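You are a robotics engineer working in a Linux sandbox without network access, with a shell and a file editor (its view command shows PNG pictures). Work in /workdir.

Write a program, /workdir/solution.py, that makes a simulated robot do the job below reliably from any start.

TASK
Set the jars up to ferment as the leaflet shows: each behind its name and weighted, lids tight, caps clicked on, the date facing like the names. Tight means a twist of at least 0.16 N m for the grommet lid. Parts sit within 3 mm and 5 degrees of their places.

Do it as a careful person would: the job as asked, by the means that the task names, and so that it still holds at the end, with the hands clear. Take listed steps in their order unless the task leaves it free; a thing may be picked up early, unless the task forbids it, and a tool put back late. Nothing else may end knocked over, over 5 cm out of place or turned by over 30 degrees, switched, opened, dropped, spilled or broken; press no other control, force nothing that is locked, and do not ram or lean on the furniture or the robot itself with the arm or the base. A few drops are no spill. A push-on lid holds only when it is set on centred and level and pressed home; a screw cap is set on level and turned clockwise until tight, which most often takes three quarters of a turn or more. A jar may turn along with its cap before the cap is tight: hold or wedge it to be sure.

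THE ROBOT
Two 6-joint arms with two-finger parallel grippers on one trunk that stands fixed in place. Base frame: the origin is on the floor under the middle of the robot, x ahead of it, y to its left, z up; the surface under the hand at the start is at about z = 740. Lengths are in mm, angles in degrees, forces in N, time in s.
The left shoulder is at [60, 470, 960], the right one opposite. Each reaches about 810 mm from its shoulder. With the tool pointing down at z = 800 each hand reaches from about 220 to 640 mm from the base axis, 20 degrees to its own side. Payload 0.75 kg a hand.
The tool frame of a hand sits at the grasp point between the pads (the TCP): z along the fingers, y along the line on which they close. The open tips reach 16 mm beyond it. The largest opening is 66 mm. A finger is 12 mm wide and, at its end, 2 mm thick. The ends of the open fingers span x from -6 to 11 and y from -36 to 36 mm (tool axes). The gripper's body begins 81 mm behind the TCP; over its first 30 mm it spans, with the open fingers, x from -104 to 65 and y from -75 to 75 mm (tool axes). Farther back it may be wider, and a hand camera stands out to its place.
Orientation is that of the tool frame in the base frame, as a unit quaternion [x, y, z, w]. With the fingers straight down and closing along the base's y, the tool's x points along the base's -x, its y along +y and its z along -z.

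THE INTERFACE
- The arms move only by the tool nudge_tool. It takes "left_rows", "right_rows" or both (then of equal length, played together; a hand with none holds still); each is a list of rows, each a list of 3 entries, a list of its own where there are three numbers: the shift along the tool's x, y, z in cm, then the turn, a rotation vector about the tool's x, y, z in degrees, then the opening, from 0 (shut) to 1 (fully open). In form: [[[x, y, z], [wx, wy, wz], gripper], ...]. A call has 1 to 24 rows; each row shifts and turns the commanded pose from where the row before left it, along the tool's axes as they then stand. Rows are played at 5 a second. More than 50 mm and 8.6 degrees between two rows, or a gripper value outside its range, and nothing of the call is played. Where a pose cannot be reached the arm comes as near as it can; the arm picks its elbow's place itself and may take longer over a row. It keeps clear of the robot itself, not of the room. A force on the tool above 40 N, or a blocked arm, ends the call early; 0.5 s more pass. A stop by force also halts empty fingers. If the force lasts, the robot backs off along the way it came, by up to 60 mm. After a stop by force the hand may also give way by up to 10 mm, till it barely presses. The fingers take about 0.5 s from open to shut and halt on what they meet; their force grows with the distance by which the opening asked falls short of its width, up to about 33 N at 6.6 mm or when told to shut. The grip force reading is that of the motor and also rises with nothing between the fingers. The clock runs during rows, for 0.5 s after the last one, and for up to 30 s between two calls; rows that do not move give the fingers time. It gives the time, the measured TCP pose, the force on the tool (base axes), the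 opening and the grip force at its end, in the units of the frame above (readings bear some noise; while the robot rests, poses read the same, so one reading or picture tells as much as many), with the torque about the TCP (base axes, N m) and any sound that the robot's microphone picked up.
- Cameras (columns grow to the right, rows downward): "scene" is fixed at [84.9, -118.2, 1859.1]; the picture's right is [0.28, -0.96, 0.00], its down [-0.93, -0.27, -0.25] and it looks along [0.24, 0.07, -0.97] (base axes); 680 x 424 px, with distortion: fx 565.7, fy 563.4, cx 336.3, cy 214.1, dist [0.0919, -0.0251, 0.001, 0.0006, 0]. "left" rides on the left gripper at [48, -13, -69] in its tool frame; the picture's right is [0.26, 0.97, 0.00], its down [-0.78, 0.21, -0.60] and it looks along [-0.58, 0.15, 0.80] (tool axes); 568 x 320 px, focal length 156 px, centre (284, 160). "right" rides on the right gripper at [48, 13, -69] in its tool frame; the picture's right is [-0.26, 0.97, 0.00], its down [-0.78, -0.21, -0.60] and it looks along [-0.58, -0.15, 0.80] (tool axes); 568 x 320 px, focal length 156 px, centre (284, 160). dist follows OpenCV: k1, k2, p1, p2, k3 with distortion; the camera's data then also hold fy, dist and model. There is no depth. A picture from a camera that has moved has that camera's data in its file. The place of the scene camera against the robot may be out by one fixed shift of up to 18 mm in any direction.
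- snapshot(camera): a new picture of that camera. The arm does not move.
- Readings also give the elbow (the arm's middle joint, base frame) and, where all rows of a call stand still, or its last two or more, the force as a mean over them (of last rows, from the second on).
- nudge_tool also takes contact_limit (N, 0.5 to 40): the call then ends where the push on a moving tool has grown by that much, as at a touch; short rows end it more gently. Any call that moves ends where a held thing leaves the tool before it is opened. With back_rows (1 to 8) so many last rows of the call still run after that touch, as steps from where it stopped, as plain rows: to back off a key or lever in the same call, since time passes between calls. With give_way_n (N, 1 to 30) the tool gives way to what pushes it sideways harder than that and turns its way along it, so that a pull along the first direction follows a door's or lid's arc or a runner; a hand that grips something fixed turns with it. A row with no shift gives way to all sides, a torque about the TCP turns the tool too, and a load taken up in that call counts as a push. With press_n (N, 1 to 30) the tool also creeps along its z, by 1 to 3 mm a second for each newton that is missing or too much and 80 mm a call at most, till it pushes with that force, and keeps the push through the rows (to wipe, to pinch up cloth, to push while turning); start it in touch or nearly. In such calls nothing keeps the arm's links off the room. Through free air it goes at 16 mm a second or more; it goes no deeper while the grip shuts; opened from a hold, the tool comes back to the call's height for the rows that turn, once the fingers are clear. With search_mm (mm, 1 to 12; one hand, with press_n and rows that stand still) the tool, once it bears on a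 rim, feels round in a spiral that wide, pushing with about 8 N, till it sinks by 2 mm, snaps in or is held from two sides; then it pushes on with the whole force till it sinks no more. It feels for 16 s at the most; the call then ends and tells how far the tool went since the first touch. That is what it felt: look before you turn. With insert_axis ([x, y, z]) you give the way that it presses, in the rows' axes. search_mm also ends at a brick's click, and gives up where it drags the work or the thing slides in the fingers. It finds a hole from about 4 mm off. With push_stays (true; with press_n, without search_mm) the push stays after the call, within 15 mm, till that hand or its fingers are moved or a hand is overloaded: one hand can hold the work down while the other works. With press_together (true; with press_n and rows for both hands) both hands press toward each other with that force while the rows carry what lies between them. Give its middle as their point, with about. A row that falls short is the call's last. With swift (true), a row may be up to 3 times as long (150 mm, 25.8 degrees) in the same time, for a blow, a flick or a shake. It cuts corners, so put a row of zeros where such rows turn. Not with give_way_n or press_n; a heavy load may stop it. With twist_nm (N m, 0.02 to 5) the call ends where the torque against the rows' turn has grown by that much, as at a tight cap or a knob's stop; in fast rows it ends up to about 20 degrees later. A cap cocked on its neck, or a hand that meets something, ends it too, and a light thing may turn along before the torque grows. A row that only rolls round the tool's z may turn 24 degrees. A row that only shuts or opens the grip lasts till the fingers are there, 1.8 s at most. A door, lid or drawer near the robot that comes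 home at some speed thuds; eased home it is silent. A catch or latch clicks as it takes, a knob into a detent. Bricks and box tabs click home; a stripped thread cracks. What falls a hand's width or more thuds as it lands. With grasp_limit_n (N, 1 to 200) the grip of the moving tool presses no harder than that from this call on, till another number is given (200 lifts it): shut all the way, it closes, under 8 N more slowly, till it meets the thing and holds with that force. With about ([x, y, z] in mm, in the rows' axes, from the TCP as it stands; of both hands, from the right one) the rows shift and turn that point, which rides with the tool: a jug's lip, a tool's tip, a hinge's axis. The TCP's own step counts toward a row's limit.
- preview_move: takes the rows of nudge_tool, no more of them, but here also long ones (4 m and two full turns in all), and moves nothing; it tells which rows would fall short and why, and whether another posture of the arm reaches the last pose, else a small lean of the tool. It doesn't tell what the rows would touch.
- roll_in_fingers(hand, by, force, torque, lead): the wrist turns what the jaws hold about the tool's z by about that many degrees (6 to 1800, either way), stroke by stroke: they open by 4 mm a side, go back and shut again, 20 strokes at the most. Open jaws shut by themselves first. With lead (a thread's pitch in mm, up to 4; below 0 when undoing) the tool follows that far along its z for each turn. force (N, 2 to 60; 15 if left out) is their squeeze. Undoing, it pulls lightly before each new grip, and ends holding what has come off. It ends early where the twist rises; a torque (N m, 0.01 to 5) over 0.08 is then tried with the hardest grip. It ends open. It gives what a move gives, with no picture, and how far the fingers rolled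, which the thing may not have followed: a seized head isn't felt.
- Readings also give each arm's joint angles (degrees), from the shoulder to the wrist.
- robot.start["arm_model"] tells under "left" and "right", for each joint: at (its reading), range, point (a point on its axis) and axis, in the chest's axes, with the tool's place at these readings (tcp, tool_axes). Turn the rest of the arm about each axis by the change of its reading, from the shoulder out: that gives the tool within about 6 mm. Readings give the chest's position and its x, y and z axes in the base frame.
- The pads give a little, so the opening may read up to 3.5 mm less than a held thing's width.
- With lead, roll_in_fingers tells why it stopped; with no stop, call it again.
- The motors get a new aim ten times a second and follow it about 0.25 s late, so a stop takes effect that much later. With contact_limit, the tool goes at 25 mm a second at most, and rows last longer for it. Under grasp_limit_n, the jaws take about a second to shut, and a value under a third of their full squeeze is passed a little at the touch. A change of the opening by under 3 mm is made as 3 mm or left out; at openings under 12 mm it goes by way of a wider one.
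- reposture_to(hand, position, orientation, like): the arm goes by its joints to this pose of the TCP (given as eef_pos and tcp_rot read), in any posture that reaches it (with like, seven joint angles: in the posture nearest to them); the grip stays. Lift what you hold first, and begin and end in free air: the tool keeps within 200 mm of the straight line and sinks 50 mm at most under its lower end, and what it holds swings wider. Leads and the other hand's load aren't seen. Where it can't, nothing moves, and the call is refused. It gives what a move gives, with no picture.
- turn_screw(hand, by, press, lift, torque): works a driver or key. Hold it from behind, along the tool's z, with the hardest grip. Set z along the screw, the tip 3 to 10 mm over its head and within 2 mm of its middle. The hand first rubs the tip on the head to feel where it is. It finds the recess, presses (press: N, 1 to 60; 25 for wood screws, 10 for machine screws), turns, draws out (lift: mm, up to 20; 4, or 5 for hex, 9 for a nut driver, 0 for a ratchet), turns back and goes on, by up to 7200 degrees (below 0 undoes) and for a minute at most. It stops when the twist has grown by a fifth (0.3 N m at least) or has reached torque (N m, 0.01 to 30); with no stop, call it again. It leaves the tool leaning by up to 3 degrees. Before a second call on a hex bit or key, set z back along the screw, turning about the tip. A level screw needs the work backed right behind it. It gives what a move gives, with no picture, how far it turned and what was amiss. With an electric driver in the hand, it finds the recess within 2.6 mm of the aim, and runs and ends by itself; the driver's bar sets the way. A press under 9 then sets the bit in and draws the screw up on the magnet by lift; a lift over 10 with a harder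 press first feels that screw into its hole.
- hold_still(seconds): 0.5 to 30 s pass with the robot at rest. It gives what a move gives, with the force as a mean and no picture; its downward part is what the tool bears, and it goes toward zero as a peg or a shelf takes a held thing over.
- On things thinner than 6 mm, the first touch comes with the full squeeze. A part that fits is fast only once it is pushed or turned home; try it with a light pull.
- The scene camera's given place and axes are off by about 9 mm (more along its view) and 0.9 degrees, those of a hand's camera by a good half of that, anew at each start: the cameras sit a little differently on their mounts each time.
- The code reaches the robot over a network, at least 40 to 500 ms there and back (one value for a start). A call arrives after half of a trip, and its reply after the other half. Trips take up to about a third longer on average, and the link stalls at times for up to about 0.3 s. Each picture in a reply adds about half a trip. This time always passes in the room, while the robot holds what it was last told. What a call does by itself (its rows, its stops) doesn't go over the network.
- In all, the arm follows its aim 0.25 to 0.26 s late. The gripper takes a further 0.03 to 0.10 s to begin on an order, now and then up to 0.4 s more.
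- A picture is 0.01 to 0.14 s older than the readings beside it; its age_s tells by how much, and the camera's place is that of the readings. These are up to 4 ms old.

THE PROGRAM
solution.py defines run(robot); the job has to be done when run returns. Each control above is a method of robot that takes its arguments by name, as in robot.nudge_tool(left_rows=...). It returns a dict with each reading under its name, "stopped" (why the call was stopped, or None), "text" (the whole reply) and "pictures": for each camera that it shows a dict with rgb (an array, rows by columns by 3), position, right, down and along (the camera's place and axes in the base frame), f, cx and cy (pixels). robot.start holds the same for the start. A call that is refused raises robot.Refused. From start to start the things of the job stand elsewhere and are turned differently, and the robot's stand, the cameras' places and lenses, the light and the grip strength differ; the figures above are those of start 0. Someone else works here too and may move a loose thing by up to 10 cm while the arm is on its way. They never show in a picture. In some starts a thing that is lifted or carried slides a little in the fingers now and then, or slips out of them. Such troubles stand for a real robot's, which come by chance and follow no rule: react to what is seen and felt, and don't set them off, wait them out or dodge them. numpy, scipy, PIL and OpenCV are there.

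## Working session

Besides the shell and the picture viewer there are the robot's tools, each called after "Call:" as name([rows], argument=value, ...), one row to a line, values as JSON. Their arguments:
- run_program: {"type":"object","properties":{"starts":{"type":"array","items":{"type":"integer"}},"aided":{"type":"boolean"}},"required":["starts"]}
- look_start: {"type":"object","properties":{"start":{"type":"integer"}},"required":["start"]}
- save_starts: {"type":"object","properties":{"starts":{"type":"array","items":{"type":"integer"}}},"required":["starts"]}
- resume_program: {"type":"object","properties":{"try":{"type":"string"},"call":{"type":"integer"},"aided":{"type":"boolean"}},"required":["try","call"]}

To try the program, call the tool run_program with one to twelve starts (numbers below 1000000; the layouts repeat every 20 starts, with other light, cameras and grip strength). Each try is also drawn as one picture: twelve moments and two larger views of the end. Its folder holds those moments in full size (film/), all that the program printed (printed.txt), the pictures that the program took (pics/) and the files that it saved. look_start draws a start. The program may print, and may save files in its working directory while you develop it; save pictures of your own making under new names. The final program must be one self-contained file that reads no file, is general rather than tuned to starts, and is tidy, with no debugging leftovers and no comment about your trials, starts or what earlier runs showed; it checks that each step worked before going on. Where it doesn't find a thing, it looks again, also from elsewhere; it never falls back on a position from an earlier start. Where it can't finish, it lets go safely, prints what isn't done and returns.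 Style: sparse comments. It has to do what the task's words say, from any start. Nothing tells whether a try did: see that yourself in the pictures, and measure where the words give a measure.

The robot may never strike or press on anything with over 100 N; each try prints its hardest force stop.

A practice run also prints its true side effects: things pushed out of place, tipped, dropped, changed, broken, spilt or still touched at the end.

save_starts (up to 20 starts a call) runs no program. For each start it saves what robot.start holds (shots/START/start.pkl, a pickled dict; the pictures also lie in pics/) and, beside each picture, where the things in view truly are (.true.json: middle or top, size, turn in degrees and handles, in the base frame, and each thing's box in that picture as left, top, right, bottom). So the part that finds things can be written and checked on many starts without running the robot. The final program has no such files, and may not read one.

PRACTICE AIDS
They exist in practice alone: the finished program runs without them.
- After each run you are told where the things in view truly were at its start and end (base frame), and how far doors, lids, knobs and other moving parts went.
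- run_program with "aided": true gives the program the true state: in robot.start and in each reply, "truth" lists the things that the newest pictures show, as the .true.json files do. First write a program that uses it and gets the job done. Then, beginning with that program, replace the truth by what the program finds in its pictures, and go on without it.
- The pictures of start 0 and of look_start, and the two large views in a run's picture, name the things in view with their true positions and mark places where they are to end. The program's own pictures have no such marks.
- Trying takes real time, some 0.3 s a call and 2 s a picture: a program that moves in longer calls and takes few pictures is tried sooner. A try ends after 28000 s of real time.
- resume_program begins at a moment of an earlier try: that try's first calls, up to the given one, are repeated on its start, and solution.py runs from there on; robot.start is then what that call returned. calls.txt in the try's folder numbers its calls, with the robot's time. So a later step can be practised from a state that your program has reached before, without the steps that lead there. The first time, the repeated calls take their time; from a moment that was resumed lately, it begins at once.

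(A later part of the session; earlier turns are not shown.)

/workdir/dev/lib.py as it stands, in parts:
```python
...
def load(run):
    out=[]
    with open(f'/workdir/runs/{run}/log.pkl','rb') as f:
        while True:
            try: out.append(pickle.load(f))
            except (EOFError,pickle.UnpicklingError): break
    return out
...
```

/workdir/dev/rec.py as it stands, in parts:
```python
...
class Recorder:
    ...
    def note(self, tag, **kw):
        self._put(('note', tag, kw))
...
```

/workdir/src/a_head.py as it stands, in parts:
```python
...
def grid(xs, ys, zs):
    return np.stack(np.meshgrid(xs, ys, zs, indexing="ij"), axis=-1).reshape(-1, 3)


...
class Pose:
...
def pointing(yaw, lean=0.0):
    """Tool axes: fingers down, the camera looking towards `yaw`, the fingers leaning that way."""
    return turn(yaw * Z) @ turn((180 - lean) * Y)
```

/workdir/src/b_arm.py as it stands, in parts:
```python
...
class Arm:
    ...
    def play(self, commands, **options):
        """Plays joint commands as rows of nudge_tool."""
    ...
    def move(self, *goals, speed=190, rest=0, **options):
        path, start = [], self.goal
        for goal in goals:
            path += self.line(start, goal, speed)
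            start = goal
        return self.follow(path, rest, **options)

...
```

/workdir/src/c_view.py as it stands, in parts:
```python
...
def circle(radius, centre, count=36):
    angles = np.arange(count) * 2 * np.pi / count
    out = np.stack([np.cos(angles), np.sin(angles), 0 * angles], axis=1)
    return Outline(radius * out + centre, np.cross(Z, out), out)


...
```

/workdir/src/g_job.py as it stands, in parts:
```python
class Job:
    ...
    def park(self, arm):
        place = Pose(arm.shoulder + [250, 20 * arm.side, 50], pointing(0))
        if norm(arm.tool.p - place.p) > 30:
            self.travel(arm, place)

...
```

```bash
cd /workdir; cat src/e_plan.py src/g_job.py; cat dev/x1.py dev/rec.py dev/env.py dev/build.sh dev/state.py
```

```text
def clearance(points, blocks):
    return min(block.distance(points).min() for block in blocks)


def hand_points(opening):
    sections = np.array([[[-1.5, 0, 16.8], [5.3, 0, 16.8], [5.3, 2.2, 16.8], [-1.5, 2.2, 16.8]],
                         [[-18, 4.6, -30], [18, 4.6, -30], [18, 23, -30], [-18, 23, -30]],
                         [[-25, 7, -55], [33, 7, -55], [33, 39, -55], [-25, 39, -55]]])
    finger = np.vstack([np.linspace(a, b, 6).reshape(-1, 3) for a, b in zip(sections, sections[1:])]) + opening / 2 * Y
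    body = grid([-38, 0, 38], np.linspace(-75, 75, 7), [-81])
    bracket = grid([-104, -82, -60], [-28, 0, 28], [-81])
    camera = grid([28, 48, 68], [-36, -12, 12, 36], [-62])
    return np.vstack([finger, finger * [1, -1, 1], body, bracket, camera])


def thing_points(kind):
    if kind is SLATE:
        return grid([0], [-25, 0, 25], [0, 35])
    return np.vstack([np.zeros(3)] + [circle(kind.radius, z * Z, 12).points for z in (0, kind.height / 2)])


def grip_pose(kind, place, yaw, lean):
    axes = pointing(yaw, lean)
    return Pose(place + kind.pads * Z - axes @ PAD, axes)


def stance(arm, kind, place, lean, blocks):
    """The cost and yaw of the best way for the hand to hold a thing at a place, if there is one."""
    outward = heading(place.p - arm.shoulder)
    yaws = outward + np.arange(-90, 91, 15)
    if kind is SLATE:
        yaws = [heading(place.R[:, 0]) - 90 * arm.side]
    found, hand = [], hand_points(kind.gap)
    for yaw in sorted(yaws, key=lambda yaw: abs(yaw - outward)):
        tool = grip_pose(kind, place.p, yaw, lean)
        if arm.reaches(tool, 3) and arm.reaches(tool.shifted(kind.lift * Z), 3):
            room = clearance(tool @ hand, blocks)
            if room > 1.5:
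                found.append((abs(yaw - outward) / 12 + 2 * max(12 - room, 0), yaw))
            if room > 12:
                break
    return min(found, default=None)


@dataclass
class Leg:
    """One arm takes a thing to a place."""
    cost: float
    arm: Arm
    lean: float
    take_yaw: float
    put_yaw: float
    place: Pose


def least_lean(arm, kind, places):
    """How far the hand has to lean outward to get there at all."""
    leans = np.radians(np.arange(0, 61, 5))
    away = np.linalg.norm((places - arm.shoulder - arm.errors[BASE])[..., :2], axis=-1, keepdims=True)
    up = places[..., 2:] + kind.pads + kind.lift - arm.shoulder[2] + (HAND + PAD[2]) * np.cos(leans)
    return 5 * np.sum(np.hypot(away - (HAND + PAD[2]) * np.sin(leans), up) > 600, axis=-1)


def plan_leg(arm, kind, start, place, most, blocks, take_blocks):
    least = max(least_lean(arm, kind, start.p), least_lean(arm, kind, place.p))
    legs = []
    for lean in np.arange(least, min(most, least + 20) + 1, 5):
        put = stance(arm, kind, place, lean, blocks)
        take = put and stance(arm, kind, start, lean, take_blocks)
        if take:
            legs.append(Leg(0.6 * lean + take[0] + put[0], arm, lean, take[1], put[1], place))
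            if take[0] + put[0] < 3:
                break
    return min(legs, key=lambda leg: leg.cost, default=None)


def plan_route(arms, thing, seat, blocks, seat_blocks, spots):
    """The next leg on a thing's way to its seat: straight there, or to a spot where it is taken anew."""
    kind = thing.kind
    direct = [plan_leg(arm, kind, thing.pose, seat, kind.lean, seat_blocks, blocks) for arm in arms]
    routes = [(leg.cost, leg) for leg in direct if leg]
    if kind not in (SLATE, AIRLOCK) and not any(cost < 18 for cost, _ in routes):
        room = np.min([block.distance(spots + Z) for block in blocks], axis=0) - kind.radius
        spots, room = spots[room > 6], room[room > 6]
        way = np.linalg.norm(spots - thing.pose.p, axis=1)
        for first in arms:
            for second in arms:
                leans = [np.maximum(least_lean(arm, kind, spots), least_lean(arm, kind, end.p))
                         for arm, end in ((first, thing.pose), (second, seat))]
                guess = leans[0] + 2 * leans[1] + np.maximum(22 - room, 0) + 0.02 * way
                order = [k for k in np.argsort(guess) if leans[0][k] <= 35 and leans[1][k] <= kind.lean]
                for k in order[:4] + order[4:80:8]:
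                    spot = Pose(spots[k])
                    one = plan_leg(first, kind, thing.pose, spot, 35, blocks, blocks)
                    two = one and plan_leg(second, kind, spot, seat, kind.lean, seat_blocks, blocks)
                    if two:
                        routes.append((18 + 0.5 * one.cost + two.cost + 0.2 * guess[k], one))
    if not routes:
        raise Trouble(f"no arm can bring the {thing} to its place")
    return min(routes, key=lambda route: route[0])[1]


def plan_path(arm, goal, points, blocks):
    """Joint values that take `points` of the tool up, over the blocks and down to `goal`."""
    def raised(pose, z):
        pose, inward = Pose(at_height(pose.p, max(z, pose.p[2])), pose.R), unit(at_height(arm.shoulder - pose.p, 0))
        while not arm.reaches(pose) and arm.joints_for(pose)[2] < 40:
            pose = pose.shifted(5 * inward)
        return pose

    def room(path):
        return clearance(np.array([arm.tool_at(q) @ points for q in path]), blocks)

    start, best = arm.goal, None
    ends = min(room([arm.aim]), room([arm.joints_for(goal)]), 8)
    for z in np.arange(min(start.p[2], goal.p[2]), 1090, 15):
        up, over = raised(start, z), raised(goal, z)
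        across = arm.sweep(arm.joints_for(up), arm.joints_for(over))
        path = arm.line(start, up, 120) + across + arm.line(over, goal, 120)
        score = min(room(across) - 14, room(path) - ends + 1)
        if best is None or score > best[0]:
            best = score, path
        if score >= 0:
            break
    if best[0] < -8:
        raise Trouble("there is no free way for the hand")
    return best[1]
class Job:
    def __init__(self, robot):
        self.robot = robot
        self.arms = [Arm(robot, "left"), Arm(robot, "right")]
        self.left, self.right = self.arms
        self.caddy = None
        self.views, self.things = [], []

    def park(self, arm):
        place = Pose(arm.shoulder + [250, 20 * arm.side, 50], pointing(0))
        if norm(arm.tool.p - place.p) > 30:
            self.travel(arm, place)

    def calibration_poses(self, arm, caddy):
        for turned, lean, distance, along in ((0, 10, 190, 20), (-45, 20, 125, 60), (55, 0, 135, 80),
                                              (10, -15, 130, 70), (85, 20, 150, 30), (0, 30, 140, -30)):
            for nearer in range(0, 200, 20):
                target = caddy @ [8, arm.side * (along + nearer), 0]
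                axes = pointing(heading(target - arm.shoulder) + arm.side * turned, lean)
                pose = Pose(target - axes @ [25, 0, distance], axes)
                if arm.reaches(pose, 6):
                    yield pose
                    break

    def calibrate(self, arm):
        known = self.caddy is not None
        views, matches = [], []
        for x, y in ((330, 110), (400, 150), (270, 80), (330, 250)):
            arm.move(Pose(np.array([x, arm.side * y, 1030.0]), pointing(0)), rest=1)
            view = arm.look()
            match_fingers(arm, [view])
            view.update()
            rough = spot_caddy(view)
            match = rough is not None and match_caddy(view, caddy_pose(rough))
            if match:
                break
        else:
            raise Trouble("the caddy was not found")
        views, matches = [view], [match]
        values = self.caddy_values if known else rough
        spread = np.full(3, 0.01) if known else np.array([40, 40, 8])
        values, _ = calibrate(arm, views, matches, values, spread)
        for pose in self.calibration_poses(arm, caddy_pose(values)):
            arm.move(pose, rest=1)
            views.append(arm.look())
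            matches.append(match_caddy(views[-1], caddy_pose(values)))
            match_fingers(arm, views)
            values, miss = calibrate(arm, views, matches, values, spread)
        self.caddy_values, self.caddy = values, caddy_pose(values)
        self.views += views

    def blocks(self, *without):
        caddy = self.caddy
        if caddy is None:
            return [Block(Pose(np.zeros(3)), 900, 900, 0, 900)]
        fixed = [Block(Pose(np.zeros(3)), 172, 700, 0, 825), Block(caddy @ Pose(8 * X), 52, 150, 0, CADDY_Z),
                 Block(caddy @ Pose(np.array([155.0, -290, 0])), 18, 100, 0, 780),
                 Block(caddy @ Pose(np.array([50.0, -255, 0])), 15, 36, 0, 776)]
        fixed += [Block(caddy @ Pose(np.array([352.0 + 25 * k, -338, 0])), 115, 230, 0, 830 + 60 * k) for k in range(4)]
        return fixed + [thing.block for thing in self.things if thing not in without]

    def spots(self):
        return self.caddy @ grid(np.arange(-78, 181, 6), np.arange(-330, 331, 12), [MAT_Z - CADDY_Z])

    def travel(self, arm, goal, held=None, hold=None):
        points = hand_points(arm.grip if held is None else held.kind.width)
        if held:
            points = np.vstack([points, hold @ thing_points(held.kind)])
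        arm.follow(plan_path(arm, goal, points, self.blocks(held)))

KINDS={'jar':JAR,'weight':WEIGHT,'lid':LID,'airlock':AIRLOCK,'cap':CAP,'slate':SLATE}
class Aided(Job):
    def truth(self,kind,near=None,label=None):
        T=[t for t in self.robot.last.get('truth',[]) if t['name'].endswith(kind.name) and (not label or label in t['name'])]
        return min(T,key=lambda t:norm(np.array(t['centre'])-kind.height/2*Z-near),default=None)
    def tell(self,tag,arm,thing,hold=None):
        v=arm.look(); p=(arm.tool@hold).p if hold else thing.pose.p; t=self.truth(thing.kind,p,thing.label)
        self.robot.note('view',name=tag,kind=thing.kind.name,label=thing.label,c=p,arm=arm.name,errors=arm.errors.copy(),q=v.q,opening=v.opening,hold=hold and (hold.p,hold.R),caddy=self.caddy_values)
        print(f'  {self.robot.n} {tag} {thing} est',p.round(1),'true',t and ((np.array(t['centre'])-thing.kind.height/2*Z),t.get('yaw'),t.get('tilt')),'open',arm.opening,'F',arm.force)
        return t
    def locate(self,arm,thing):
        t=self.tell('hover',arm,thing)
        if t: thing.pose=Pose(np.array(t['centre'])-thing.kind.height/2*Z)
    def take(self,thing,seat,under):
        kind=thing.kind
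        for k in range(4):
            leg=plan_route(self.arms,thing,seat,self.blocks(thing),self.blocks(thing,*under),self.spots()); arm=leg.arm
            self.park(self.arms[arm is self.left]); arm.grip=kind.gap
            was=thing.pose.p
            self.travel(arm,grip_pose(kind,was,leg.take_yaw,leg.lean).shifted(kind.lift*Z)); self.locate(arm,thing)
            if norm(thing.pose.p-was)<6: break
        print(thing,arm.name,'lean',leg.lean,'to',leg.place.p)
        grip=grip_pose(kind,thing.pose.p,leg.take_yaw,leg.lean)
        arm.settle(grip.shifted((kind.lift-6)*Z),1.2,PAD,3); arm.move(grip,speed=60); m=arm.settle(grip,1.0,PAD,3)
        self.tell('around',arm,thing)
        arm.fingers(0,3); hold=arm.tool.inv()@Pose(thing.pose.p,turn(leg.take_yaw*Z)); hold.p[1]=0
        print('  miss',m,'open',arm.opening,arm.reply[arm.name+'_finger_force'])
        arm.push=kind.weight*Z; arm.move(grip.shifted(kind.lift*Z),speed=60,rest=1); self.tell('held',arm,thing,hold)
        return leg,hold
    def said(self,arm):
        r=arm.reply; extra=[l for l in r['text'].split('\n') if not l.startswith(('left_','right_','clock','chest','truth','left joints','right joints'))]
        if r['stopped'] or extra: print('   said',r['stopped'],[e[:200] for e in extra][:3])
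    def lower(self,leg,thing,hold,depth):
        arm=leg.arm; seat=Pose(leg.place.p,turn(leg.put_yaw*Z))@hold.inv()
        self.travel(arm,seat.shifted(max(thing.kind.lift,depth+10)*Z),thing,hold)
        arm.move(seat.shifted((depth+3)*Z),speed=60); m=arm.settle(seat.shifted((depth+3)*Z),0.5,hold.p,5); print('  miss',m); self.tell('over',arm,thing,hold)
        if depth:
            arm.move(seat.shifted((depth-8)*Z),speed=20,rest=1); z=(arm.tool@hold).p[2]-leg.place.p[2]; print('  entry',round(z-depth,1),arm.force); self.said(arm)
            if z>depth-3.5:
                self.tell('blocked',arm,thing,hold)
                r=arm.read(self.robot.nudge_tool(**{arm.name+'_rows':[[[0,0,0],[0,0,0],0]]*2},press_n=10,search_mm=4,insert_axis=(arm.tool.R.T@-Z).tolist())); self.said(arm); arm.resume(); self.tell('searched',arm,thing,hold)
        arm.move(seat.shifted(-3*Z),speed=40,rest=1); self.said(arm); arm.push=0*Z; self.tell('down',arm,thing,hold)
        return seat
    def let_go(self,arm,thing,hold,gap=None):
        thing.pose=Pose((arm.tool@hold).p); arm.push=0*Z; arm.move(arm.tool,speed=30)
        arm.fingers(gap or thing.kind.gap); self.said(arm); arm.move(arm.tool.shifted(thing.kind.lift*Z),speed=60,rest=1)
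        t=self.tell('left',arm,thing)
        if t: thing.pose=Pose(np.array(t['centre'])-thing.kind.height/2*Z)
    def bring(self,thing,p,depth):
        seat=Pose(p); under=[t for t in self.things if norm((t.pose.p-p)[:2])<8 and t is not thing]
        while True:
            leg,hold=self.take(thing,seat,under)
            if leg.place is seat: return leg,hold,self.lower(leg,thing,hold,depth)
            self.lower(leg,thing,hold,0); self.let_go(leg.arm,thing,hold)
    def save(self):
        self.robot.note('state',n=self.robot.n,caddy=self.caddy_values,things=[(t.kind.name,t.pose.p,t.label) for t in self.things],arms=[{k:v for k,v in a.__dict__.items() if k not in('robot','reply')} for a in self.arms]); print('== state at',self.robot.n,self.robot.last.get('clock'))
    def begin(self):
        robot=self.robot
        if 'STATE' in globals():
            S=_pk.loads(STATE); self.caddy_values=S['caddy']; self.caddy=caddy_pose(S['caddy']); self.things=[Thing(KINDS[k],Pose(p),l) for k,p,l in S['things']]
            for a,d in zip(self.arms,S['arms']): a.__dict__.update(d)
            robot.n=S['n']; return
        T=robot.start['truth']; sl=[t for t in T if t['name']=='date slate'][0]['centre']; D=np.array([sl[0]-350,sl[1]+205,0])
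        self.caddy_values=np.array([300+D[0],50+D[1],0.]); self.caddy=caddy_pose(self.caddy_values)
        seen={}
        def add(T):
            for t in T:
                k=KINDS.get(t['name'].split()[-1])
                if k: seen[tuple(t['centre'])]=Thing(k,Pose(np.array(t['centre'])-k.height/2*Z),t['name'].split()[-2] if k is JAR else '')
        add(T); self.park(self.right); self.calibrate(self.left); self.park(self.left); self.calibrate(self.right); self.park(self.right)
        seen.clear()
        for c in('left','right','scene'): add(robot.snapshot(camera=c)['truth'])
        self.things=list(seen.values()); print(len(self.things),'things'); self.save()
    def of(self,kind): return sorted([t for t in self.things if t.kind is kind],key=lambda t:t.pose.p[1])

import pickle as _pk, os as _os
class Recorder:
    def __init__(self, robot):
        self._r = robot; self.start = robot.start; self.Refused = robot.Refused
        self._f = open('log.pkl', 'wb'); self.n = 0; self.last = robot.start
        self._put(('start', {}, robot.start))
    def _put(self, x):
        _pk.dump(x, self._f); self._f.flush()
    def note(self, tag, **kw):
        self._put(('note', tag, kw))
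    def __getattr__(self, name):
        fn = getattr(self._r, name)
        def call(**kw):
            try:
                r = fn(**kw)
            except self.Refused as e:
                self._put(('refused', (name, kw), str(e))); raise
            self.n += 1; self.last = r
            self._put((name, kw, r)); return r
        return call
import glob, sys, os
sys.path.insert(0,'/workdir/dev')
from lib import load
exec(''.join(open(f).read() for f in sorted(glob.glob('/workdir/src/[a-y]_*.py'))))
np.set_printoptions(precision=2,suppress=True,linewidth=200)
class Fake:
    def __init__(s,start): s.start=start
def noted_views(run):
    L=load(run); start=L[0][2]; out=[]; n=0
    for name,kw,r in L[1:]:
        if name=='note':
            if kw=='view':
                arm=Arm(Fake(start),r['arm']); arm.errors=r['errors']
                v=View(arm,pic,r['q'],r['opening']); v.note=r; v.n=n; v.truth=truth; out.append(v)
            continue
        if name=='refused': continue
        n+=1
        if name=='snapshot': pic=r['pictures'][kw['camera']]; truth=r.get('truth')
    return start,out
def big(v,centre,half,s,gamma=0.8):
    u=v.project(np.array(centre,float)).round().astype(int); x0,y0=u[0]-half,u[1]-half
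    im=np.pad(v.rgb,((400,400),(400,400),(0,0)))[y0+400:y0+400+2*half,x0+400:x0+400+2*half]
    im=cv2.resize((255*(im/255)**gamma).astype(np.uint8)[...,::-1],None,fx=s,fy=s,interpolation=cv2.INTER_CUBIC)
    def dots(P,col=(0,255,255)):
        for p in (v.project(P)-[x0,y0]+.5)*s-.5: cv2.circle(im,tuple(np.int32(p.round())),1,col,-1)
    return im,dots
def tile(ims,n,out='/workdir/view/t.png'):
    H=max(i.shape[0] for i in ims); W=max(i.shape[1] for i in ims)
    ims=[np.pad(i,((0,H-i.shape[0]),(0,W-i.shape[1]),(0,0))) for i in ims]
    while len(ims)%n: ims.append(np.zeros_like(ims[0]))
    cv2.imwrite(out,np.vstack([np.hstack(ims[k:k+n]) for k in range(0,len(ims),n)]))
#!/bin/sh
# build.sh [dev files]: concatenates the sources into solution.py
cd /workdir && cat src/[a-y]_*.py "$@" > solution.py && python -c "import ast;ast.parse(open('solution.py').read())"
import sys,pickle
sys.path.insert(0,'/workdir/dev')
from lib import load
S=[r for n,t,r in load(sys.argv[1]) if n=='note' and t=='state' and r['n']==int(sys.argv[2])][-1]
open('/workdir/dev/_state.py','w').write('\nSTATE=%r\n'%pickle.dumps(S))
```

```bash
cd /workdir; cat dev/x1d.py dev/x2.py dev/lib.py dev/x1b.py dev/x1c.py; ls; ls tries 2>/dev/null | tail -20; ls runs 2>/dev/null | tail -20
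```

```text
def run(robot):
    np.set_printoptions(precision=1,suppress=True,linewidth=200)
    job=Aided(Recorder(robot)); job.begin(); robot=job.robot; job.left.read(robot.start); job.left.resume(); job.park(job.left)
    L=job.of(LID)
    for l,p in zip(L,((298,-50),(296,51),(297,151))): l.pose=Pose(np.array([*p,852.]))
    def sight(arm,target,th=None,hold=None):
        v=arm.look(); hid=v.hidden.copy()
        if th: v.cover(hid,(v.tool@hold)@np.vstack([circle(th.kind.radius+2,z*Z).points for z in(23 if th.kind is AIRLOCK else 0,th.kind.height)]))
        o=outline_of(target.kind,target.pose.inv()@v.camera.p); p=target.pose.shifted(search(v,o.moved(target.pose),5,hid)); f,q=fit(v,o,p,np.array([3,3,0,0,0,0]),hid)
        t=job.truth(target.kind,f.p); print('  sight',target,f.p,round(q,2),'true',t['centre']); target.pose=f
    def trial(th,seat,top,way,target,forces,offs):
        under=[t for t in job.things if norm((t.pose.p-seat.p)[:2])<8]
        leg,hold=job.take(th,seat,under); arm=leg.arm
        if leg.place is not seat: job.lower(leg,th,hold,0); job.let_go(arm,th,hold); leg,hold=job.take(th,seat,under); arm=leg.arm
        s=Pose(seat.p,turn(leg.put_yaw*Z))@hold.inv()
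        job.travel(arm,s.shifted(36*Z+(0 if th.kind is AIRLOCK else 45*s.R[:,1])),th,hold); arm.move(arm.goal,rest=1); sight(arm,target,th,hold); seat=Pose(at_height(target.pose.p,seat.p[2]))
        s=Pose(seat.p,turn(leg.put_yaw*Z))@hold.inv(); arm.move(s.shifted(36*Z))
        def say(tag):
            job.said(arm); t=job.truth(th.kind,seat.p); print('   ',tag,'est',(arm.tool@hold).p-seat.p,'true',np.array(t['centre'])-th.kind.height/2*Z,t['tilt'],'F',arm.force,'open',arm.opening)
        for off in offs:
            g=s.shifted((top+3)*Z+off*way); arm.move(g,speed=60); arm.settle(g,0.35,hold.p,6); say(('above',off))
            arm.move(g.shifted(-8*Z),speed=15,rest=1); say('probe')
            if (arm.tool@hold).p[2]<seat.p[2]+top-2: break
        for f in forces:
            arm.push=-f*Z
            for k in range(2): arm.move(Pose(at_height(s.p,arm.tool.p[2]-1),s.R),speed=20,rest=2)
            say(f)
        job.tell('in',arm,th,hold); arm.push=0*Z; arm.move(arm.tool,rest=1); say('eased'); job.let_go(arm,th,hold); return arm,leg
    A=job.of(AIRLOCK)[::-1]
    for th,lid,way,offs in zip(A,L[::-1],(X,Y,X),((2.5,2,1.5,1,.5,0),(2.5,2,1.5,1,.5,0),(0,))):
        trial(th,Pose(lid.pose.p+4*Z),23.5,way,lid,(3,6,9,12,15,18,21),offs)
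    job.save()
    for th,lock,way,offs in zip(job.of(CAP)[::-1],A[::-1],(X,Y,X),((3,2,1.5,1,.5,0),(3,2,1.5,1,.5,0),(0,))):
        arm,leg=trial(th,Pose(lock.pose.p+56*Z),10,way,lock,(3,6,9,12,15) if way is X else (2,),offs)
        arm.fingers(0); g=Pose(th.pose.p+(12+16.8)*Z,pointing(leg.put_yaw,0)); 
        if not arm.reaches(g.shifted(8*Z)): arm.move(arm.goal.shifted(30*Z)); continue
        g=g.shifted(-1.9*g.R[:,0]); arm.move(g.shifted(6*Z)); arm.settle(g.shifted(6*Z),1); arm.move(g.shifted(-2*Z),speed=20)
        for f in (5,10,15,20,25,30):
            arm.push=-f*Z; arm.move(Pose(at_height(g.p,arm.tool.p[2]),g.R),rest=2); job.said(arm); t=job.truth(CAP,th.pose.p); print('   press',f,arm.tool.p-g.p,t['centre'],t['tilt'],job.truth(AIRLOCK,lock.pose.p)['centre'],arm.force)
        arm.push=0*Z; arm.move(g.shifted(24*Z),speed=40); job.tell('left',arm,th)
    job.save()
def run(robot):
    robot=Recorder(robot); job=Job(robot); arm=job.right; job.park(job.left)
    for p in ([320,-60,950.],):
        arm.move(Pose(np.array(p),pointing(58)),rest=2); c0=arm.command.copy()
        steps=np.r_[np.linspace(0,1.5,4),np.arange(1.4,-1.41,-.07),np.arange(-1.33,1.41,.07)]
        for s in steps:
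            arm.play([c0+s*np.array([.6,1,1,1,1,1])]); robot.note('st',c=arm.command-c0,q=arm.q-c0,j=np.delete(arm.reply['right_joint angles'],2)-c0,p=arm.reply['right_eef_pos'])
        for k in range(6):
            arm.read(robot.hold_still(seconds=1)); robot.note('st',c=arm.command-c0,q=arm.q-c0,j=np.delete(arm.reply['right_joint angles'],2)-c0,p=arm.reply['right_eef_pos'])
        for n in (2,5,12):
          for k in range(6):
            arm.play([c0-1.6]*3+[c0+s for s in np.linspace(-1.6,0,n+1)[1:]]); robot.note('rep',n=n,q=arm.q-c0,p=arm.reply['right_eef_pos'])
import pickle, numpy as np, cv2, json
from scipy.spatial.transform import Rotation as Rot
np.set_printoptions(precision=2,suppress=True,linewidth=200)
def load(run):
    out=[]
    with open(f'/workdir/runs/{run}/log.pkl','rb') as f:
        while True:
            try: out.append(pickle.load(f))
            except (EOFError,pickle.UnpicklingError): break
    return out
def shots(run):
    L=load(run); last=L[0][2]; out=[]; cmd={}
    for n,kw,r in L:
        if n=='note':
            if kw=='cmd': cmd[r['h']]=r
            continue
        if n=='refused' or n=='preview_move': continue
        if n=='snapshot':
            c=kw['camera']; out.append(dict(cam=c,pic=r['pictures'][c],st=last,rep=r,cmd=cmd.get(c)))
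        else: last=r
    return L[0][2],out
def fk_nom(h,q):
    sg=1 if h=='left' else -1
    a=np.radians(q)
    Rz=lambda t:Rot.from_rotvec([0,0,t]).as_matrix(); Ry=lambda t:Rot.from_rotvec([0,t,0]).as_matrix(); Rx=lambda t:Rot.from_rotvec([t,0,0]).as_matrix()
    R=Rz(-sg*a[0])@Ry(a[1]); p=np.array([60,sg*470,960.])+R@[60,0,300]; e=p
    R=R@Ry(a[3]-np.pi/2); p=p+R@[300,0,0]
    R=R@Rx(-sg*a[4])@Ry(a[5])@Rx(-sg*a[6]); p=p+R@[199.7,0,0]
    return p,R@np.array([[0,0,1],[0,1,0],[-1,0,0]]),e
def run(robot):
    np.set_printoptions(precision=1,suppress=True,linewidth=200)
    job=Aided(Recorder(robot)); job.begin(); J=job.of(JAR)
    for th,jar in zip(job.of(WEIGHT),J):
        leg,hold,seat=job.bring(th,jar.pose.p+76*Z,24); job.let_go(leg.arm,th,hold,20)
    job.save()
    for th,jar,push in zip(job.of(LID),J,((0,0,-3),(0,0,-15),(0,0,-25))):
        seat=Pose(jar.pose.p+88*Z); under=[t for t in job.things if norm((t.pose.p-seat.p)[:2])<8]
        leg,hold=job.take(th,seat,under); arm=leg.arm; out=heading(seat.p-arm.shoulder); leg.put_yaw=out+160
        s=Pose(seat.p,turn(leg.put_yaw*Z))@hold.inv()
        job.travel(arm,s.shifted(30*Z),th,hold); arm.move(s.shifted(16*Z),speed=60); print(arm.settle(s.shifted(16*Z),0.5,hold.p,5)); job.tell('over',arm,th,hold)
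        arm.move(s.shifted(2*Z),speed=20,rest=1); job.said(arm); job.tell('on',arm,th,hold)
        arm.push=np.array(push,float); arm.move(arm.goal,rest=2); job.said(arm)
        for stroke in range(3):
            for k in range(1,9):
                z=min(arm.tool.p[2],arm.goal.p[2]+1)
                arm.move(Pose(at_height(s.p,z-0.5),turn(-40*k*Z)@s.R)); job.said(arm)
                l=job.truth(LID,seat.p); j=job.truth(JAR,jar.pose.p)
                print(f'   {stroke} {40*k} lid',l['centre'],l['yaw'],l.get('tilt'),'jar',j['centre'],j['yaw'],'z',round((arm.tool@hold).p[2],1),'F',arm.force,'T',arm.torque[2],'lag',round(arm.command[5]-arm.q[5],2))
                if abs(arm.torque[2])>0.45: break
            job.tell('turned',arm,th,hold); arm.push=0*Z; arm.move(arm.tool,rest=1); arm.fingers(66)
            if k<8 or stroke==2: break
            s=Pose(at_height(s.p,arm.tool.p[2]),s.R); arm.move(*[Pose(s.p,turn(-40*k*Z)@s.R) for k in range(7,-1,-1)]); arm.settle(s,1,PAD,2); arm.fingers(0); arm.push=np.array(push,float)
        th.pose=Pose((arm.tool@hold).p); arm.move(arm.tool.shifted(34*Z)); job.tell('left',arm,th); job.save()
def run(robot):
    np.set_printoptions(precision=1,suppress=True,linewidth=200)
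    job=Aided(Recorder(robot)); job.begin(); J=job.of(JAR); robot=job.robot
    L=job.of(LID)
    for th,jar,z in zip(L,J,(852,852,855)): th.pose=Pose(at_height(jar.pose.p,z))
    for th,jar,arm,plan in ((L[2],J[2],job.left,((0,0),(4,3),(4,3),(4,3),(4,3),(4,3),(4,3),(4,3),(4,3))),(L[0],J[0],job.right,((0,0),(0,6),(3,2),(4,3),(5,4)))):
        job.park(job.arms[arm is job.left]); arm.grip=66
        out=heading(th.pose.p-arm.shoulder); g=grip_pose(LID,th.pose.p,out+160,0)
        job.travel(arm,g.shifted(34*Z)); job.tell('hover',arm,th); arm.move(g,speed=60); arm.settle(g,1,PAD,3); arm.fingers(0,3)
        pivot=jar.pose.p+13*Z; inward=unit(at_height(arm.shoulder-pivot,0)); a=0
        for tilt,side in plan:
            def at(a):
                R=turn(tilt*np.cross(Z,inward)); return Pose(pivot+R@(g.p-pivot),R@turn(-a*Z)@g.R)
            arm.push=side*inward-8*Z; arm.move(at(a),speed=15,rest=1)
            for k in range(3):
                a+=12 if arm is job.left else 18; arm.move(at(a),rest=1); job.said(arm)
                l=job.truth(LID,th.pose.p); j=job.truth(JAR,jar.pose.p)
                print(f'   {tilt} {side} {a} lid',l['centre'][2],'rel',wrap(l['yaw']-j['yaw']),'jar',j['centre'],j['yaw'],j['tilt'],'z',round(arm.tool.p[2]-g.p[2],1),'F',arm.force,'T',arm.torque[2])
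                if abs(arm.torque[2])>0.42: break
            if abs(arm.torque[2])>0.42: break
        job.tell('wedged',arm,th); arm.push=0*Z; arm.move(Pose(g.p,turn(-(a-2)*Z)@g.R),speed=15,rest=1); arm.fingers(66); arm.move(arm.goal.shifted(34*Z)); job.tell('left',arm,th)
    job.save()
    for th,lid in zip(job.of(AIRLOCK)[::-1],L[::-1]):
        seat=Pose(lid.pose.p+4*Z); under=[t for t in job.things if norm((t.pose.p-seat.p)[:2])<8]
        leg,hold=job.take(th,seat,under); arm=leg.arm
        s=Pose(seat.p,turn(leg.put_yaw*Z))@hold.inv()
        job.travel(arm,s.shifted(34*Z),th,hold); arm.move(s.shifted(27*Z),speed=60); print(arm.settle(s.shifted(27*Z),0.5,hold.p,5)); job.tell('over',arm,th,hold)
        def say(tag):
            job.said(arm); t=job.truth(AIRLOCK,seat.p); print('   ',tag,'est',(arm.tool@hold).p,'true',np.array(t['centre'])-33*Z,t['tilt'],'F',arm.force,'open',arm.opening)
        for z in (20,14,8,2,-4,-10,-16,-22):
            arm.move(s.shifted(z*Z),speed=20,rest=2); say(z)
        job.tell('in',arm,th,hold); job.let_go(arm,th,hold)
    job.save()
dev
pics
runs
shots
solution.py
src
start0
view
002_start1
003_start0
004_start0
004_start4
004_start6
004_start7
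005_start0
005_start4
005_start6
005_start7
006_start0
006_start4
007_start0
007_start1
008_start0
009_start0
010_start0
011_start0
012_start0
012_start3
```

View /workdir/start0/pics/000_scene.png

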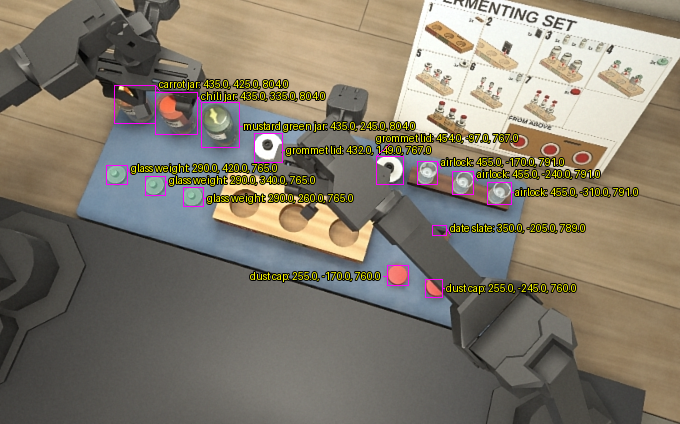

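```bash
cd /workdir; cat > dev/s1.py <<'E'
from lib import *
for run in ('012_start0',):
    L=load(run)
    S=[r for n,t,r in L if n=='note' and t=='st']
    for k,s in enumerate(S):
        print(k,s['c'][1].round(2),s['q'].round(2),s['p'])
E
cd dev; python s1.py | cut -c1-120; python - <<'E'
from lib import *
L=load('012_start0')
print([r for n,t,r in L if n=='nudge_tool'][-1]['text'][:1500])
E
```

```text
0 0.0 [ 0.23 -0.52 -0.27  0.07  0.06  0.  ] [320.4, -61.1, 952.2]
1 0.5 [ 0.24 -0.4   0.58  0.31  0.01  0.39] [317.7, -63.6, 946.8]
2 1.0 [0.23 0.35 0.82 1.   0.74 0.46] [313.7, -65.6, 939.4]
3 1.5 [0.73 0.88 1.26 1.32 1.43 1.31] [306.8, -66.8, 933.0]
4 1.4 [0.75 0.91 1.32 1.33 1.6  1.33] [306.1, -67.4, 932.5]
5 1.33 [0.75 0.92 1.32 1.36 1.18 1.32] [306.8, -66.1, 932.3]
6 1.26 [0.75 0.91 1.37 1.36 1.13 1.31] [306.8, -66.2, 932.1]
7 1.19 [0.74 0.85 1.47 1.39 0.95 0.88] [306.9, -66.0, 932.1]
8 1.12 [0.75 0.9  1.4  1.35 1.13 0.9 ] [306.8, -66.3, 932.1]
9 1.05 [0.72 0.91 1.37 1.17 0.85 0.8 ] [308.1, -65.8, 932.1]
10 0.98 [0.7  0.9  1.36 1.17 0.86 0.79] [308.2, -65.9, 932.2]
11 0.91 [0.67 0.89 1.45 1.01 0.74 0.78] [308.9, -66.3, 931.8]
12 0.84 [0.65 0.89 1.37 1.01 0.82 0.77] [309.1, -66.3, 932.2]
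13 0.77 [0.51 0.9  1.32 0.95 0.77 0.58] [310.5, -66.7, 932.4]
14 0.7 [0.51 0.86 1.32 0.72 0.4  0.53] [311.8, -66.0, 932.6]
15 0.63 [0.5  0.86 1.28 0.72 0.44 0.52] [311.9, -66.0, 932.8]
16 0.56 [0.5  0.84 1.27 0.62 0.52 0.53] [312.1, -66.4, 933.0]
17 0.49 [0.49 0.87 1.18 0.62 0.58 0.52] [312.3, -66.3, 933.2]
18 0.42 [0.45 0.81 0.86 0.55 0.6  0.5 ] [313.5, -65.4, 935.3]
19 0.35 [0.41 0.88 0.75 0.49 0.55 0.37] [314.3, -65.1, 935.3]
20 0.28 [0.3  0.86 0.69 0.42 0.27 0.27] [316.0, -64.7, 935.7]
21 0.21 [0.14 0.83 0.75 0.46 0.08 0.1 ] [317.2, -65.0, 935.6]
22 0.14 [0.15 0.87 0.64 0.41 0.32 0.12] [317.1, -65.3, 935.9]
23 0.07 [ 0.13  0.77  0.64  0.39 -0.09  0.1 ] [318.1, -64.2, 936.7]
24 0.0 [ 0.14  0.65  0.78  0.29 -0.06 -0.02] [317.9, -64.9, 937.0]
25 -0.07 [ 0.1   0.43  0.57  0.22 -0.26 -0.14] [319.3, -63.8, 939.8]
26 -0.14 [-0.07  0.32  0.71  0.27 -0.17 -0.22] [319.9, -65.2, 940.1]
27 -0.21 [-0.11  0.38  0.28 -0.1   0.   -0.3 ] [322.0, -65.0, 941.8]
28 -0.28 [-0.11  0.35  0.25 -0.   -0.01 -0.32] [321.8, -64.7, 942.1]
29 -0.35 [-0.12  0.19  0.3  -0.01 -0.4  -0.32] [322.5, -63.7, 943.2]
30 -0.42 [-0.08  0.22 -0.03 -0.07 -0.2  -0.28] [322.8, -63.0, 944.7]
31 -0.49 [-0.1   0.29 -0.53 -0.07  0.24 -0.3 ] [323.3, -62.5, 946.7]
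32 -0.56 [-0.09  0.21 -0.4  -0.55 -0.21 -0.31] [325.2, -62.5, 946.7]
33 -0.63 [-0.15  0.23 -0.48 -0.45 -0.21 -0.44] [325.5, -62.3, 946.9]
34 -0.7 [-0.18 -0.13 -0.39 -0.41 -0.61 -0.48] [326.2, -61.5, 949.5]
35 -0.77 [-0.28 -0.13 -0.44 -0.41 -0.56 -0.57] [326.9, -61.9, 949.8]
36 -0.84 [-0.33 -0.18 -0.71 -0.46 -0.34 -0.62] [327.7, -61.9, 951.6]
37 -0.91 [-0.34 -0.17 -0.78 -0.88 -0.59 -0.66] [329.6, -61.8, 951.9]
38 -0.98 [-0.4  -0.26 -0.76 -0.79 -0.82 -0.73] [330.1, -61.2, 952.6]
39 -1.05 [-0.42 -0.17 -1.03 -0.83 -0.49 -0.75] [330.4, -61.4, 953.2]
40 -1.12 [-0.46 -0.41 -1.   -0.79 -0.94 -0.95] [331.4, -60.3, 955.2]
41 -1.19 [-0.5  -0.45 -0.98 -0.79 -0.93 -0.99] [331.6, -60.6, 955.4]
42 -1.26 [-0.53 -0.48 -1.08 -1.15 -1.   -1.37] [333.2, -60.8, 956.2]
43 -1.33 [-0.49 -0.5  -1.22 -1.21 -0.94 -1.33] [333.3, -60.4, 957.1]
44 -1.4 [-0.53 -0.8  -1.22 -1.12 -1.46 -1.28] [334.3, -58.9, 959.8]
45 -1.33 [-0.61 -0.89 -1.17 -1.06 -1.58 -1.46] [334.8, -59.0, 960.3]
46 -1.26 [-0.57 -0.96 -0.96 -1.16 -1.67 -1.4 ] [334.5, -59.5, 959.8]
47 -1.19 [-0.61 -1.01 -0.86 -1.05 -1.   -1.32] [333.0, -61.8, 959.6]
48 -1.12 [-0.61 -0.99 -0.94 -1.05 -0.94 -1.22] [333.1, -61.7, 959.8]
49 -1.05 [-0.62 -0.96 -1.01 -1.   -1.05 -1.08] [333.4, -61.1, 960.0]
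50 -0.98 [-0.6  -0.96 -1.03 -1.06 -0.88 -1.05] [333.1, -61.5, 960.0]
51 -0.91 [-0.6  -0.96 -1.03 -1.06 -0.88 -1.05] [333.1, -61.5, 960.0]
52 -0.84 [-0.64 -1.   -0.97 -0.74 -0.54 -1.15] [331.7, -62.3, 960.0]
53 -0.77 [-0.6  -0.99 -0.97 -0.74 -0.82 -1.1 ] [331.9, -61.3, 959.9]
54 -0.7 [-0.59 -1.03 -0.49 -0.73 -0.74 -1.2 ] [330.6, -63.2, 957.7]
55 -0.63 [-0.56 -0.96 -0.61 -0.78 -0.54 -1.16] [330.4, -63.3, 957.7]
56 -0.56 [-0.58 -0.92 -0.64 -0.52 -0.54 -1.12] [329.9, -62.8, 957.6]
57 -0.49 [-0.59 -0.97 -0.55 -0.47 -0.75 -1.14] [330.0, -62.5, 957.5]
58 -0.42 [-0.59 -0.97 -0.32 -0.48 -0.71 -0.62] [329.4, -63.4, 956.3]
59 -0.35 [-0.58 -0.9  -0.04 -0.42 -0.71 -0.47] [328.5, -64.3, 954.2]
60 -0.28 [-0.58 -0.89 -0.01 -0.42 -0.75 -0.47] [328.5, -64.3, 954.0]
61 -0.21 [-0.56 -0.85  0.04 -0.14 -0.07 -0.49] [326.1, -65.8, 953.4]
62 -0.14 [-0.48 -0.84  0.06 -0.15 -0.35 -0.41] [326.1, -64.7, 953.2]
63 -0.07 [-0.42 -0.9   0.36 -0.15 -0.6  -0.35] [325.4, -64.8, 952.1]
64 0.0 [-0.35 -0.77  0.27  0.03  0.18 -0.31] [323.1, -66.1, 951.5]
65 0.07 [-0.38 -0.73  0.27  0.18  0.19 -0.37] [322.9, -66.0, 951.2]
66 0.14 [-0.28 -0.69  0.31  0.14  0.26 -0.11] [322.1, -66.0, 950.6]
67 0.21 [-0.23 -0.6   0.23  0.24  0.2  -0.07] [321.7, -65.1, 950.3]
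68 0.28 [-0.21 -0.46  0.43  0.41  0.42 -0.14] [320.2, -66.1, 948.1]
69 0.35 [-0.18 -0.34  0.25  0.36  0.63 -0.04] [320.1, -66.0, 948.0]
70 0.42 [-0.2  -0.4   0.36  0.47  0.52  0.02] [319.9, -66.0, 947.9]
71 0.49 [-0.03 -0.38  0.39  0.47  0.47  0.19] [318.7, -65.2, 947.6]
72 0.56 [ 0.05 -0.16  0.38  0.64  0.57  0.24] [317.5, -64.8, 945.8]
73 0.63 [ 0.04 -0.07  0.59  0.65  0.53  0.23] [317.1, -65.5, 944.0]
74 0.7 [0.03 0.04 0.66 0.87 0.75 0.18] [315.9, -66.1, 942.8]
75 0.77 [0.04 0.03 0.69 0.87 0.73 0.29] [315.8, -66.1, 942.7]
76 0.84 [ 0.12 -0.    0.79  0.93  0.76  0.41] [314.8, -66.1, 942.5]
77 0.91 [0.22 0.05 0.98 0.91 1.19 0.62] [312.9, -67.7, 941.2]
78 0.98 [0.37 0.19 0.92 0.87 1.26 0.88] [311.9, -67.1, 940.3]
79 1.05 [0.37 0.19 0.98 0.92 1.05 0.87] [312.0, -66.6, 940.0]
80 1.12 [0.36 0.28 1.   1.14 1.33 0.82] [310.8, -67.2, 939.2]
81 1.19 [0.39 0.33 1.07 1.14 1.21 0.84] [310.7, -67.0, 938.4]
82 1.26 [0.4  0.59 1.21 1.43 1.58 0.81] [308.7, -68.1, 935.7]
83 1.33 [0.41 0.63 1.17 1.43 1.57 0.82] [308.7, -67.9, 935.5]
84 1.4 [0.55 0.65 1.17 1.45 1.55 1.11] [307.7, -67.2, 935.4]
85 1.4 [0.57 0.62 1.27 1.45 1.47 1.12] [307.5, -67.3, 935.1]
86 1.4 [0.61 0.7  1.21 1.41 1.61 1.17] [307.2, -67.4, 934.8]
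87 1.4 [0.62 0.67 1.3  1.41 1.56 1.19] [307.0, -67.5, 934.6]
88 1.4 [0.62 0.73 1.26 1.47 1.63 1.17] [306.8, -67.5, 934.3]
89 1.4 [0.63 0.68 1.36 1.47 1.58 1.18] [306.6, -67.7, 934.2]
90 1.4 [0.68 0.72 1.33 1.37 1.62 1.19] [306.5, -67.7, 934.0]
clock: 76.6
left_eef_pos: [307.5, 491.7, 1008.6]
left_tcp_rot: [0.001, 1.0, -0.001, -0.001]
left_contact_force: [-0.2, 0.1, -0.8]
left_wrist_torque: [0.04, -0.01, 0.03]
left_opening: 65.9
left_finger_force: 0.1
left_joint angles: [-5.1, -19.9, 0.0, 120.3, 0.1, 79.8, -5.2]
left_elbow: [14.0, 466.0, 1262.0]
right_eef_pos: [307.7, -67.2, 935.4]
right_tcp_rot: [-0.48, 0.877, -0.008, -0.035]
right_contact_force: [0.4, 0.6, 1.2]
right_wrist_torque: [0.0, -0.01, 0.04]
right_opening: 65.9
right_finger_force: 0.1
right_joint angles: [57.9, 28.0, 0.0, 74.0, 1.1, 82.0, 0.3]
right_elbow: [162.9, -306.0, 1196.9]
right joints allow a turn about the tool's z of: [170.0, -170.0]
chest position: [0.1, 0.1, 960.0]
chest axes: [[1.0, 0.0, 0.0], [0.0, 1.0, 0.0], [0.0, 0.0, 1.0]]
```

```bash
cd /workdir; cat > dev/x2.py <<'E'
def run(robot):
    robot=Recorder(robot); job=Job(robot); arm=job.right; job.park(job.left)
    arm.move(Pose(np.array([320,-60,930.]),pointing(58)),rest=2); c0=arm.command.copy()
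    def rec(tag): robot.note('st',tag_=tag,c=arm.command-c0,q=arm.q-c0,j=np.delete(arm.reply['right_joint angles'],2)-c0,p=arm.reply['right_eef_pos'],t=arm.reply['clock'])
    for k in range(12): arm.play([c0]); rec('zero')
    for j,amp,st in ((4,.6,.06),(3,.6,.06),(1,1.2,.1),(2,.9,.1),(0,.6,.05)):
        for s in np.r_[np.arange(0,amp,st),np.arange(amp,-amp,-st),np.arange(-amp,st/2,st)]:
            arm.play([c0+s*np.eye(6)[j]]); rec(j)
E
dev/build.sh dev/rec.py dev/x2.py
```

```text
(no output)
```

Call:
run_program(starts=[0], aided=true)

```text
start 0: the program ran to its end; ended at 197 s after 231 calls; force stops 0; side effects: none; picture: runs/013_start0/film.png
truly, at the start (base frame, mm): chili jar middle [435.0, 335.0, 804.0], turned -90.0 degrees; glass weight middle [290.0, 420.0, 765.0], turned -90.0 degrees; airlock middle [455.0, -170.0, 791.0], turned -90.0 degrees; mustard green jar middle [435.0, 245.0, 804.0], turned -90.0 degrees; glass weight middle [290.0, 340.0, 765.0], turned -90.0 degrees; airlock middle [455.0, -240.0, 791.0], turned -90.0 degrees; carrot jar middle [435.0, 425.0, 804.0], turned -90.0 degrees; glass weight middle [290.0, 260.0, 765.0], turned -90.0 degrees; airlock middle [455.0, -310.0, 791.0], turned -90.0 degrees; date slate middle [350.0, -205.0, 789.0], turned -90.0 degrees; grommet lid middle [432.0, 149.0, 767.0], turned -7.0 degrees; dust cap middle [255.0, -170.0, 760.0], turned -90.0 degrees; grommet lid middle [431.0, 39.0, 767.0], turned 125.0 degrees; dust cap middle [255.0, -245.0, 760.0], turned -90.0 degrees; grommet lid middle [454.0, -97.0, 767.0], turned -113.0 degrees; dust cap middle [252.0, -350.0, 760.0], turned 67.0 degrees
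truly, at the end (base frame, mm): chili jar middle [435.0, 335.0, 804.0], turned -90.0 degrees; glass weight middle [290.0, 420.0, 765.0], turned -90.0 degrees; airlock middle [455.0, -170.0, 791.0], turned -90.0 degrees; mustard green jar middle [435.0, 245.0, 804.0], turned -90.0 degrees; glass weight middle [290.0, 340.0, 765.0], turned -90.0 degrees; airlock middle [455.0, -240.0, 791.0], turned -90.0 degrees; carrot jar middle [435.0, 425.0, 804.0], turned -90.0 degrees; glass weight middle [290.0, 260.0, 765.0], turned -90.0 degrees; airlock middle [455.0, -310.0, 791.0], turned -90.0 degrees; date slate middle [350.0, -205.0, 789.0], turned -90.0 degrees; grommet lid middle [432.0, 149.0, 767.0], turned -7.0 degrees; dust cap middle [255.0, -170.0, 760.0], turned -90.0 degrees; grommet lid middle [431.0, 39.0, 767.0], turned 125.0 degrees; dust cap middle [255.0, -245.0, 760.0], turned -90.0 degrees; grommet lid middle [454.0, -97.0, 767.0], turned -113.0 degrees; jar caddy middle [308.0, 50.0, 772.0], turned -90.0 degrees
```

```bash
cd /workdir/dev; cat > s1.py <<'E'
from lib import *
import matplotlib; matplotlib.use('Agg'); import matplotlib.pyplot as plt
L=load('013_start0')
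S=[r for n,t,r in L if n=='note' and t=='st']
c=np.array([s['c'] for s in S]); q=np.array([s['q'] for s in S]); j=np.array([s['j'] for s in S])
f,ax=plt.subplots(6,1,figsize=(14,12))
for k in range(6):
    ax[k].plot(c[:,k],'k'); ax[k].plot(q[:,k],'r.-'); ax[k].plot(j[:,k],'b.',ms=3); ax[k].grid()
plt.tight_layout(); plt.savefig('/workdir/view/t.png',dpi=90)
E
python s1.py 2>&1 | tail -3
```

```text
    import matplotlib; matplotlib.use('Agg'); import matplotlib.pyplot as plt
    ^^^^^^^^^^^^^^^^^
ModuleNotFoundError: No module named 'matplotlib'
```

```bash
cd /workdir/dev; cat >> lib.py <<'E'
def plot(panels,out='/workdir/view/t.png',W=1300,H=150):
    """panels: list of lists of 1-d arrays"""
    ims=[]
    for P in panels:
        im=np.full((H,W,3),255,np.uint8); lo=min(np.nanmin(a) for a in P); hi=max(np.nanmax(a) for a in P)+1e-9
        for a,col in zip(P,((0,0,0),(0,0,255),(255,0,0),(0,160,0),(200,0,200))):
            pts=np.c_[40+np.arange(len(a))*(W-50)/max(len(a)-1,1),H-6-(np.array(a)-lo)/(hi-lo)*(H-12)].round().astype(np.int32)
            cv2.polylines(im,[pts],False,col,1,cv2.LINE_AA)
            for p in pts: cv2.circle(im,tuple(p),1,col,-1)
        cv2.putText(im,'%.2f'%hi,(0,12),0,.4,(0,0,0)); cv2.putText(im,'%.2f'%lo,(0,H-4),0,.4,(0,0,0)); im[-1]=128; ims.append(im)
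    cv2.imwrite(out,np.vstack(ims))
E
cat > s1.py <<'E'
from lib import *
L=load('013_start0')
S=[r for n,t,r in L if n=='note' and t=='st']
c=np.array([s['c'] for s in S]); q=np.array([s['q'] for s in S]); j=np.array([s['j'] for s in S])
plot([[c[:,k],q[:,k],j[:,k]] for k in range(6)])
E
python s1.py 2>&1 | tail -3
```

```text
(no output)
```

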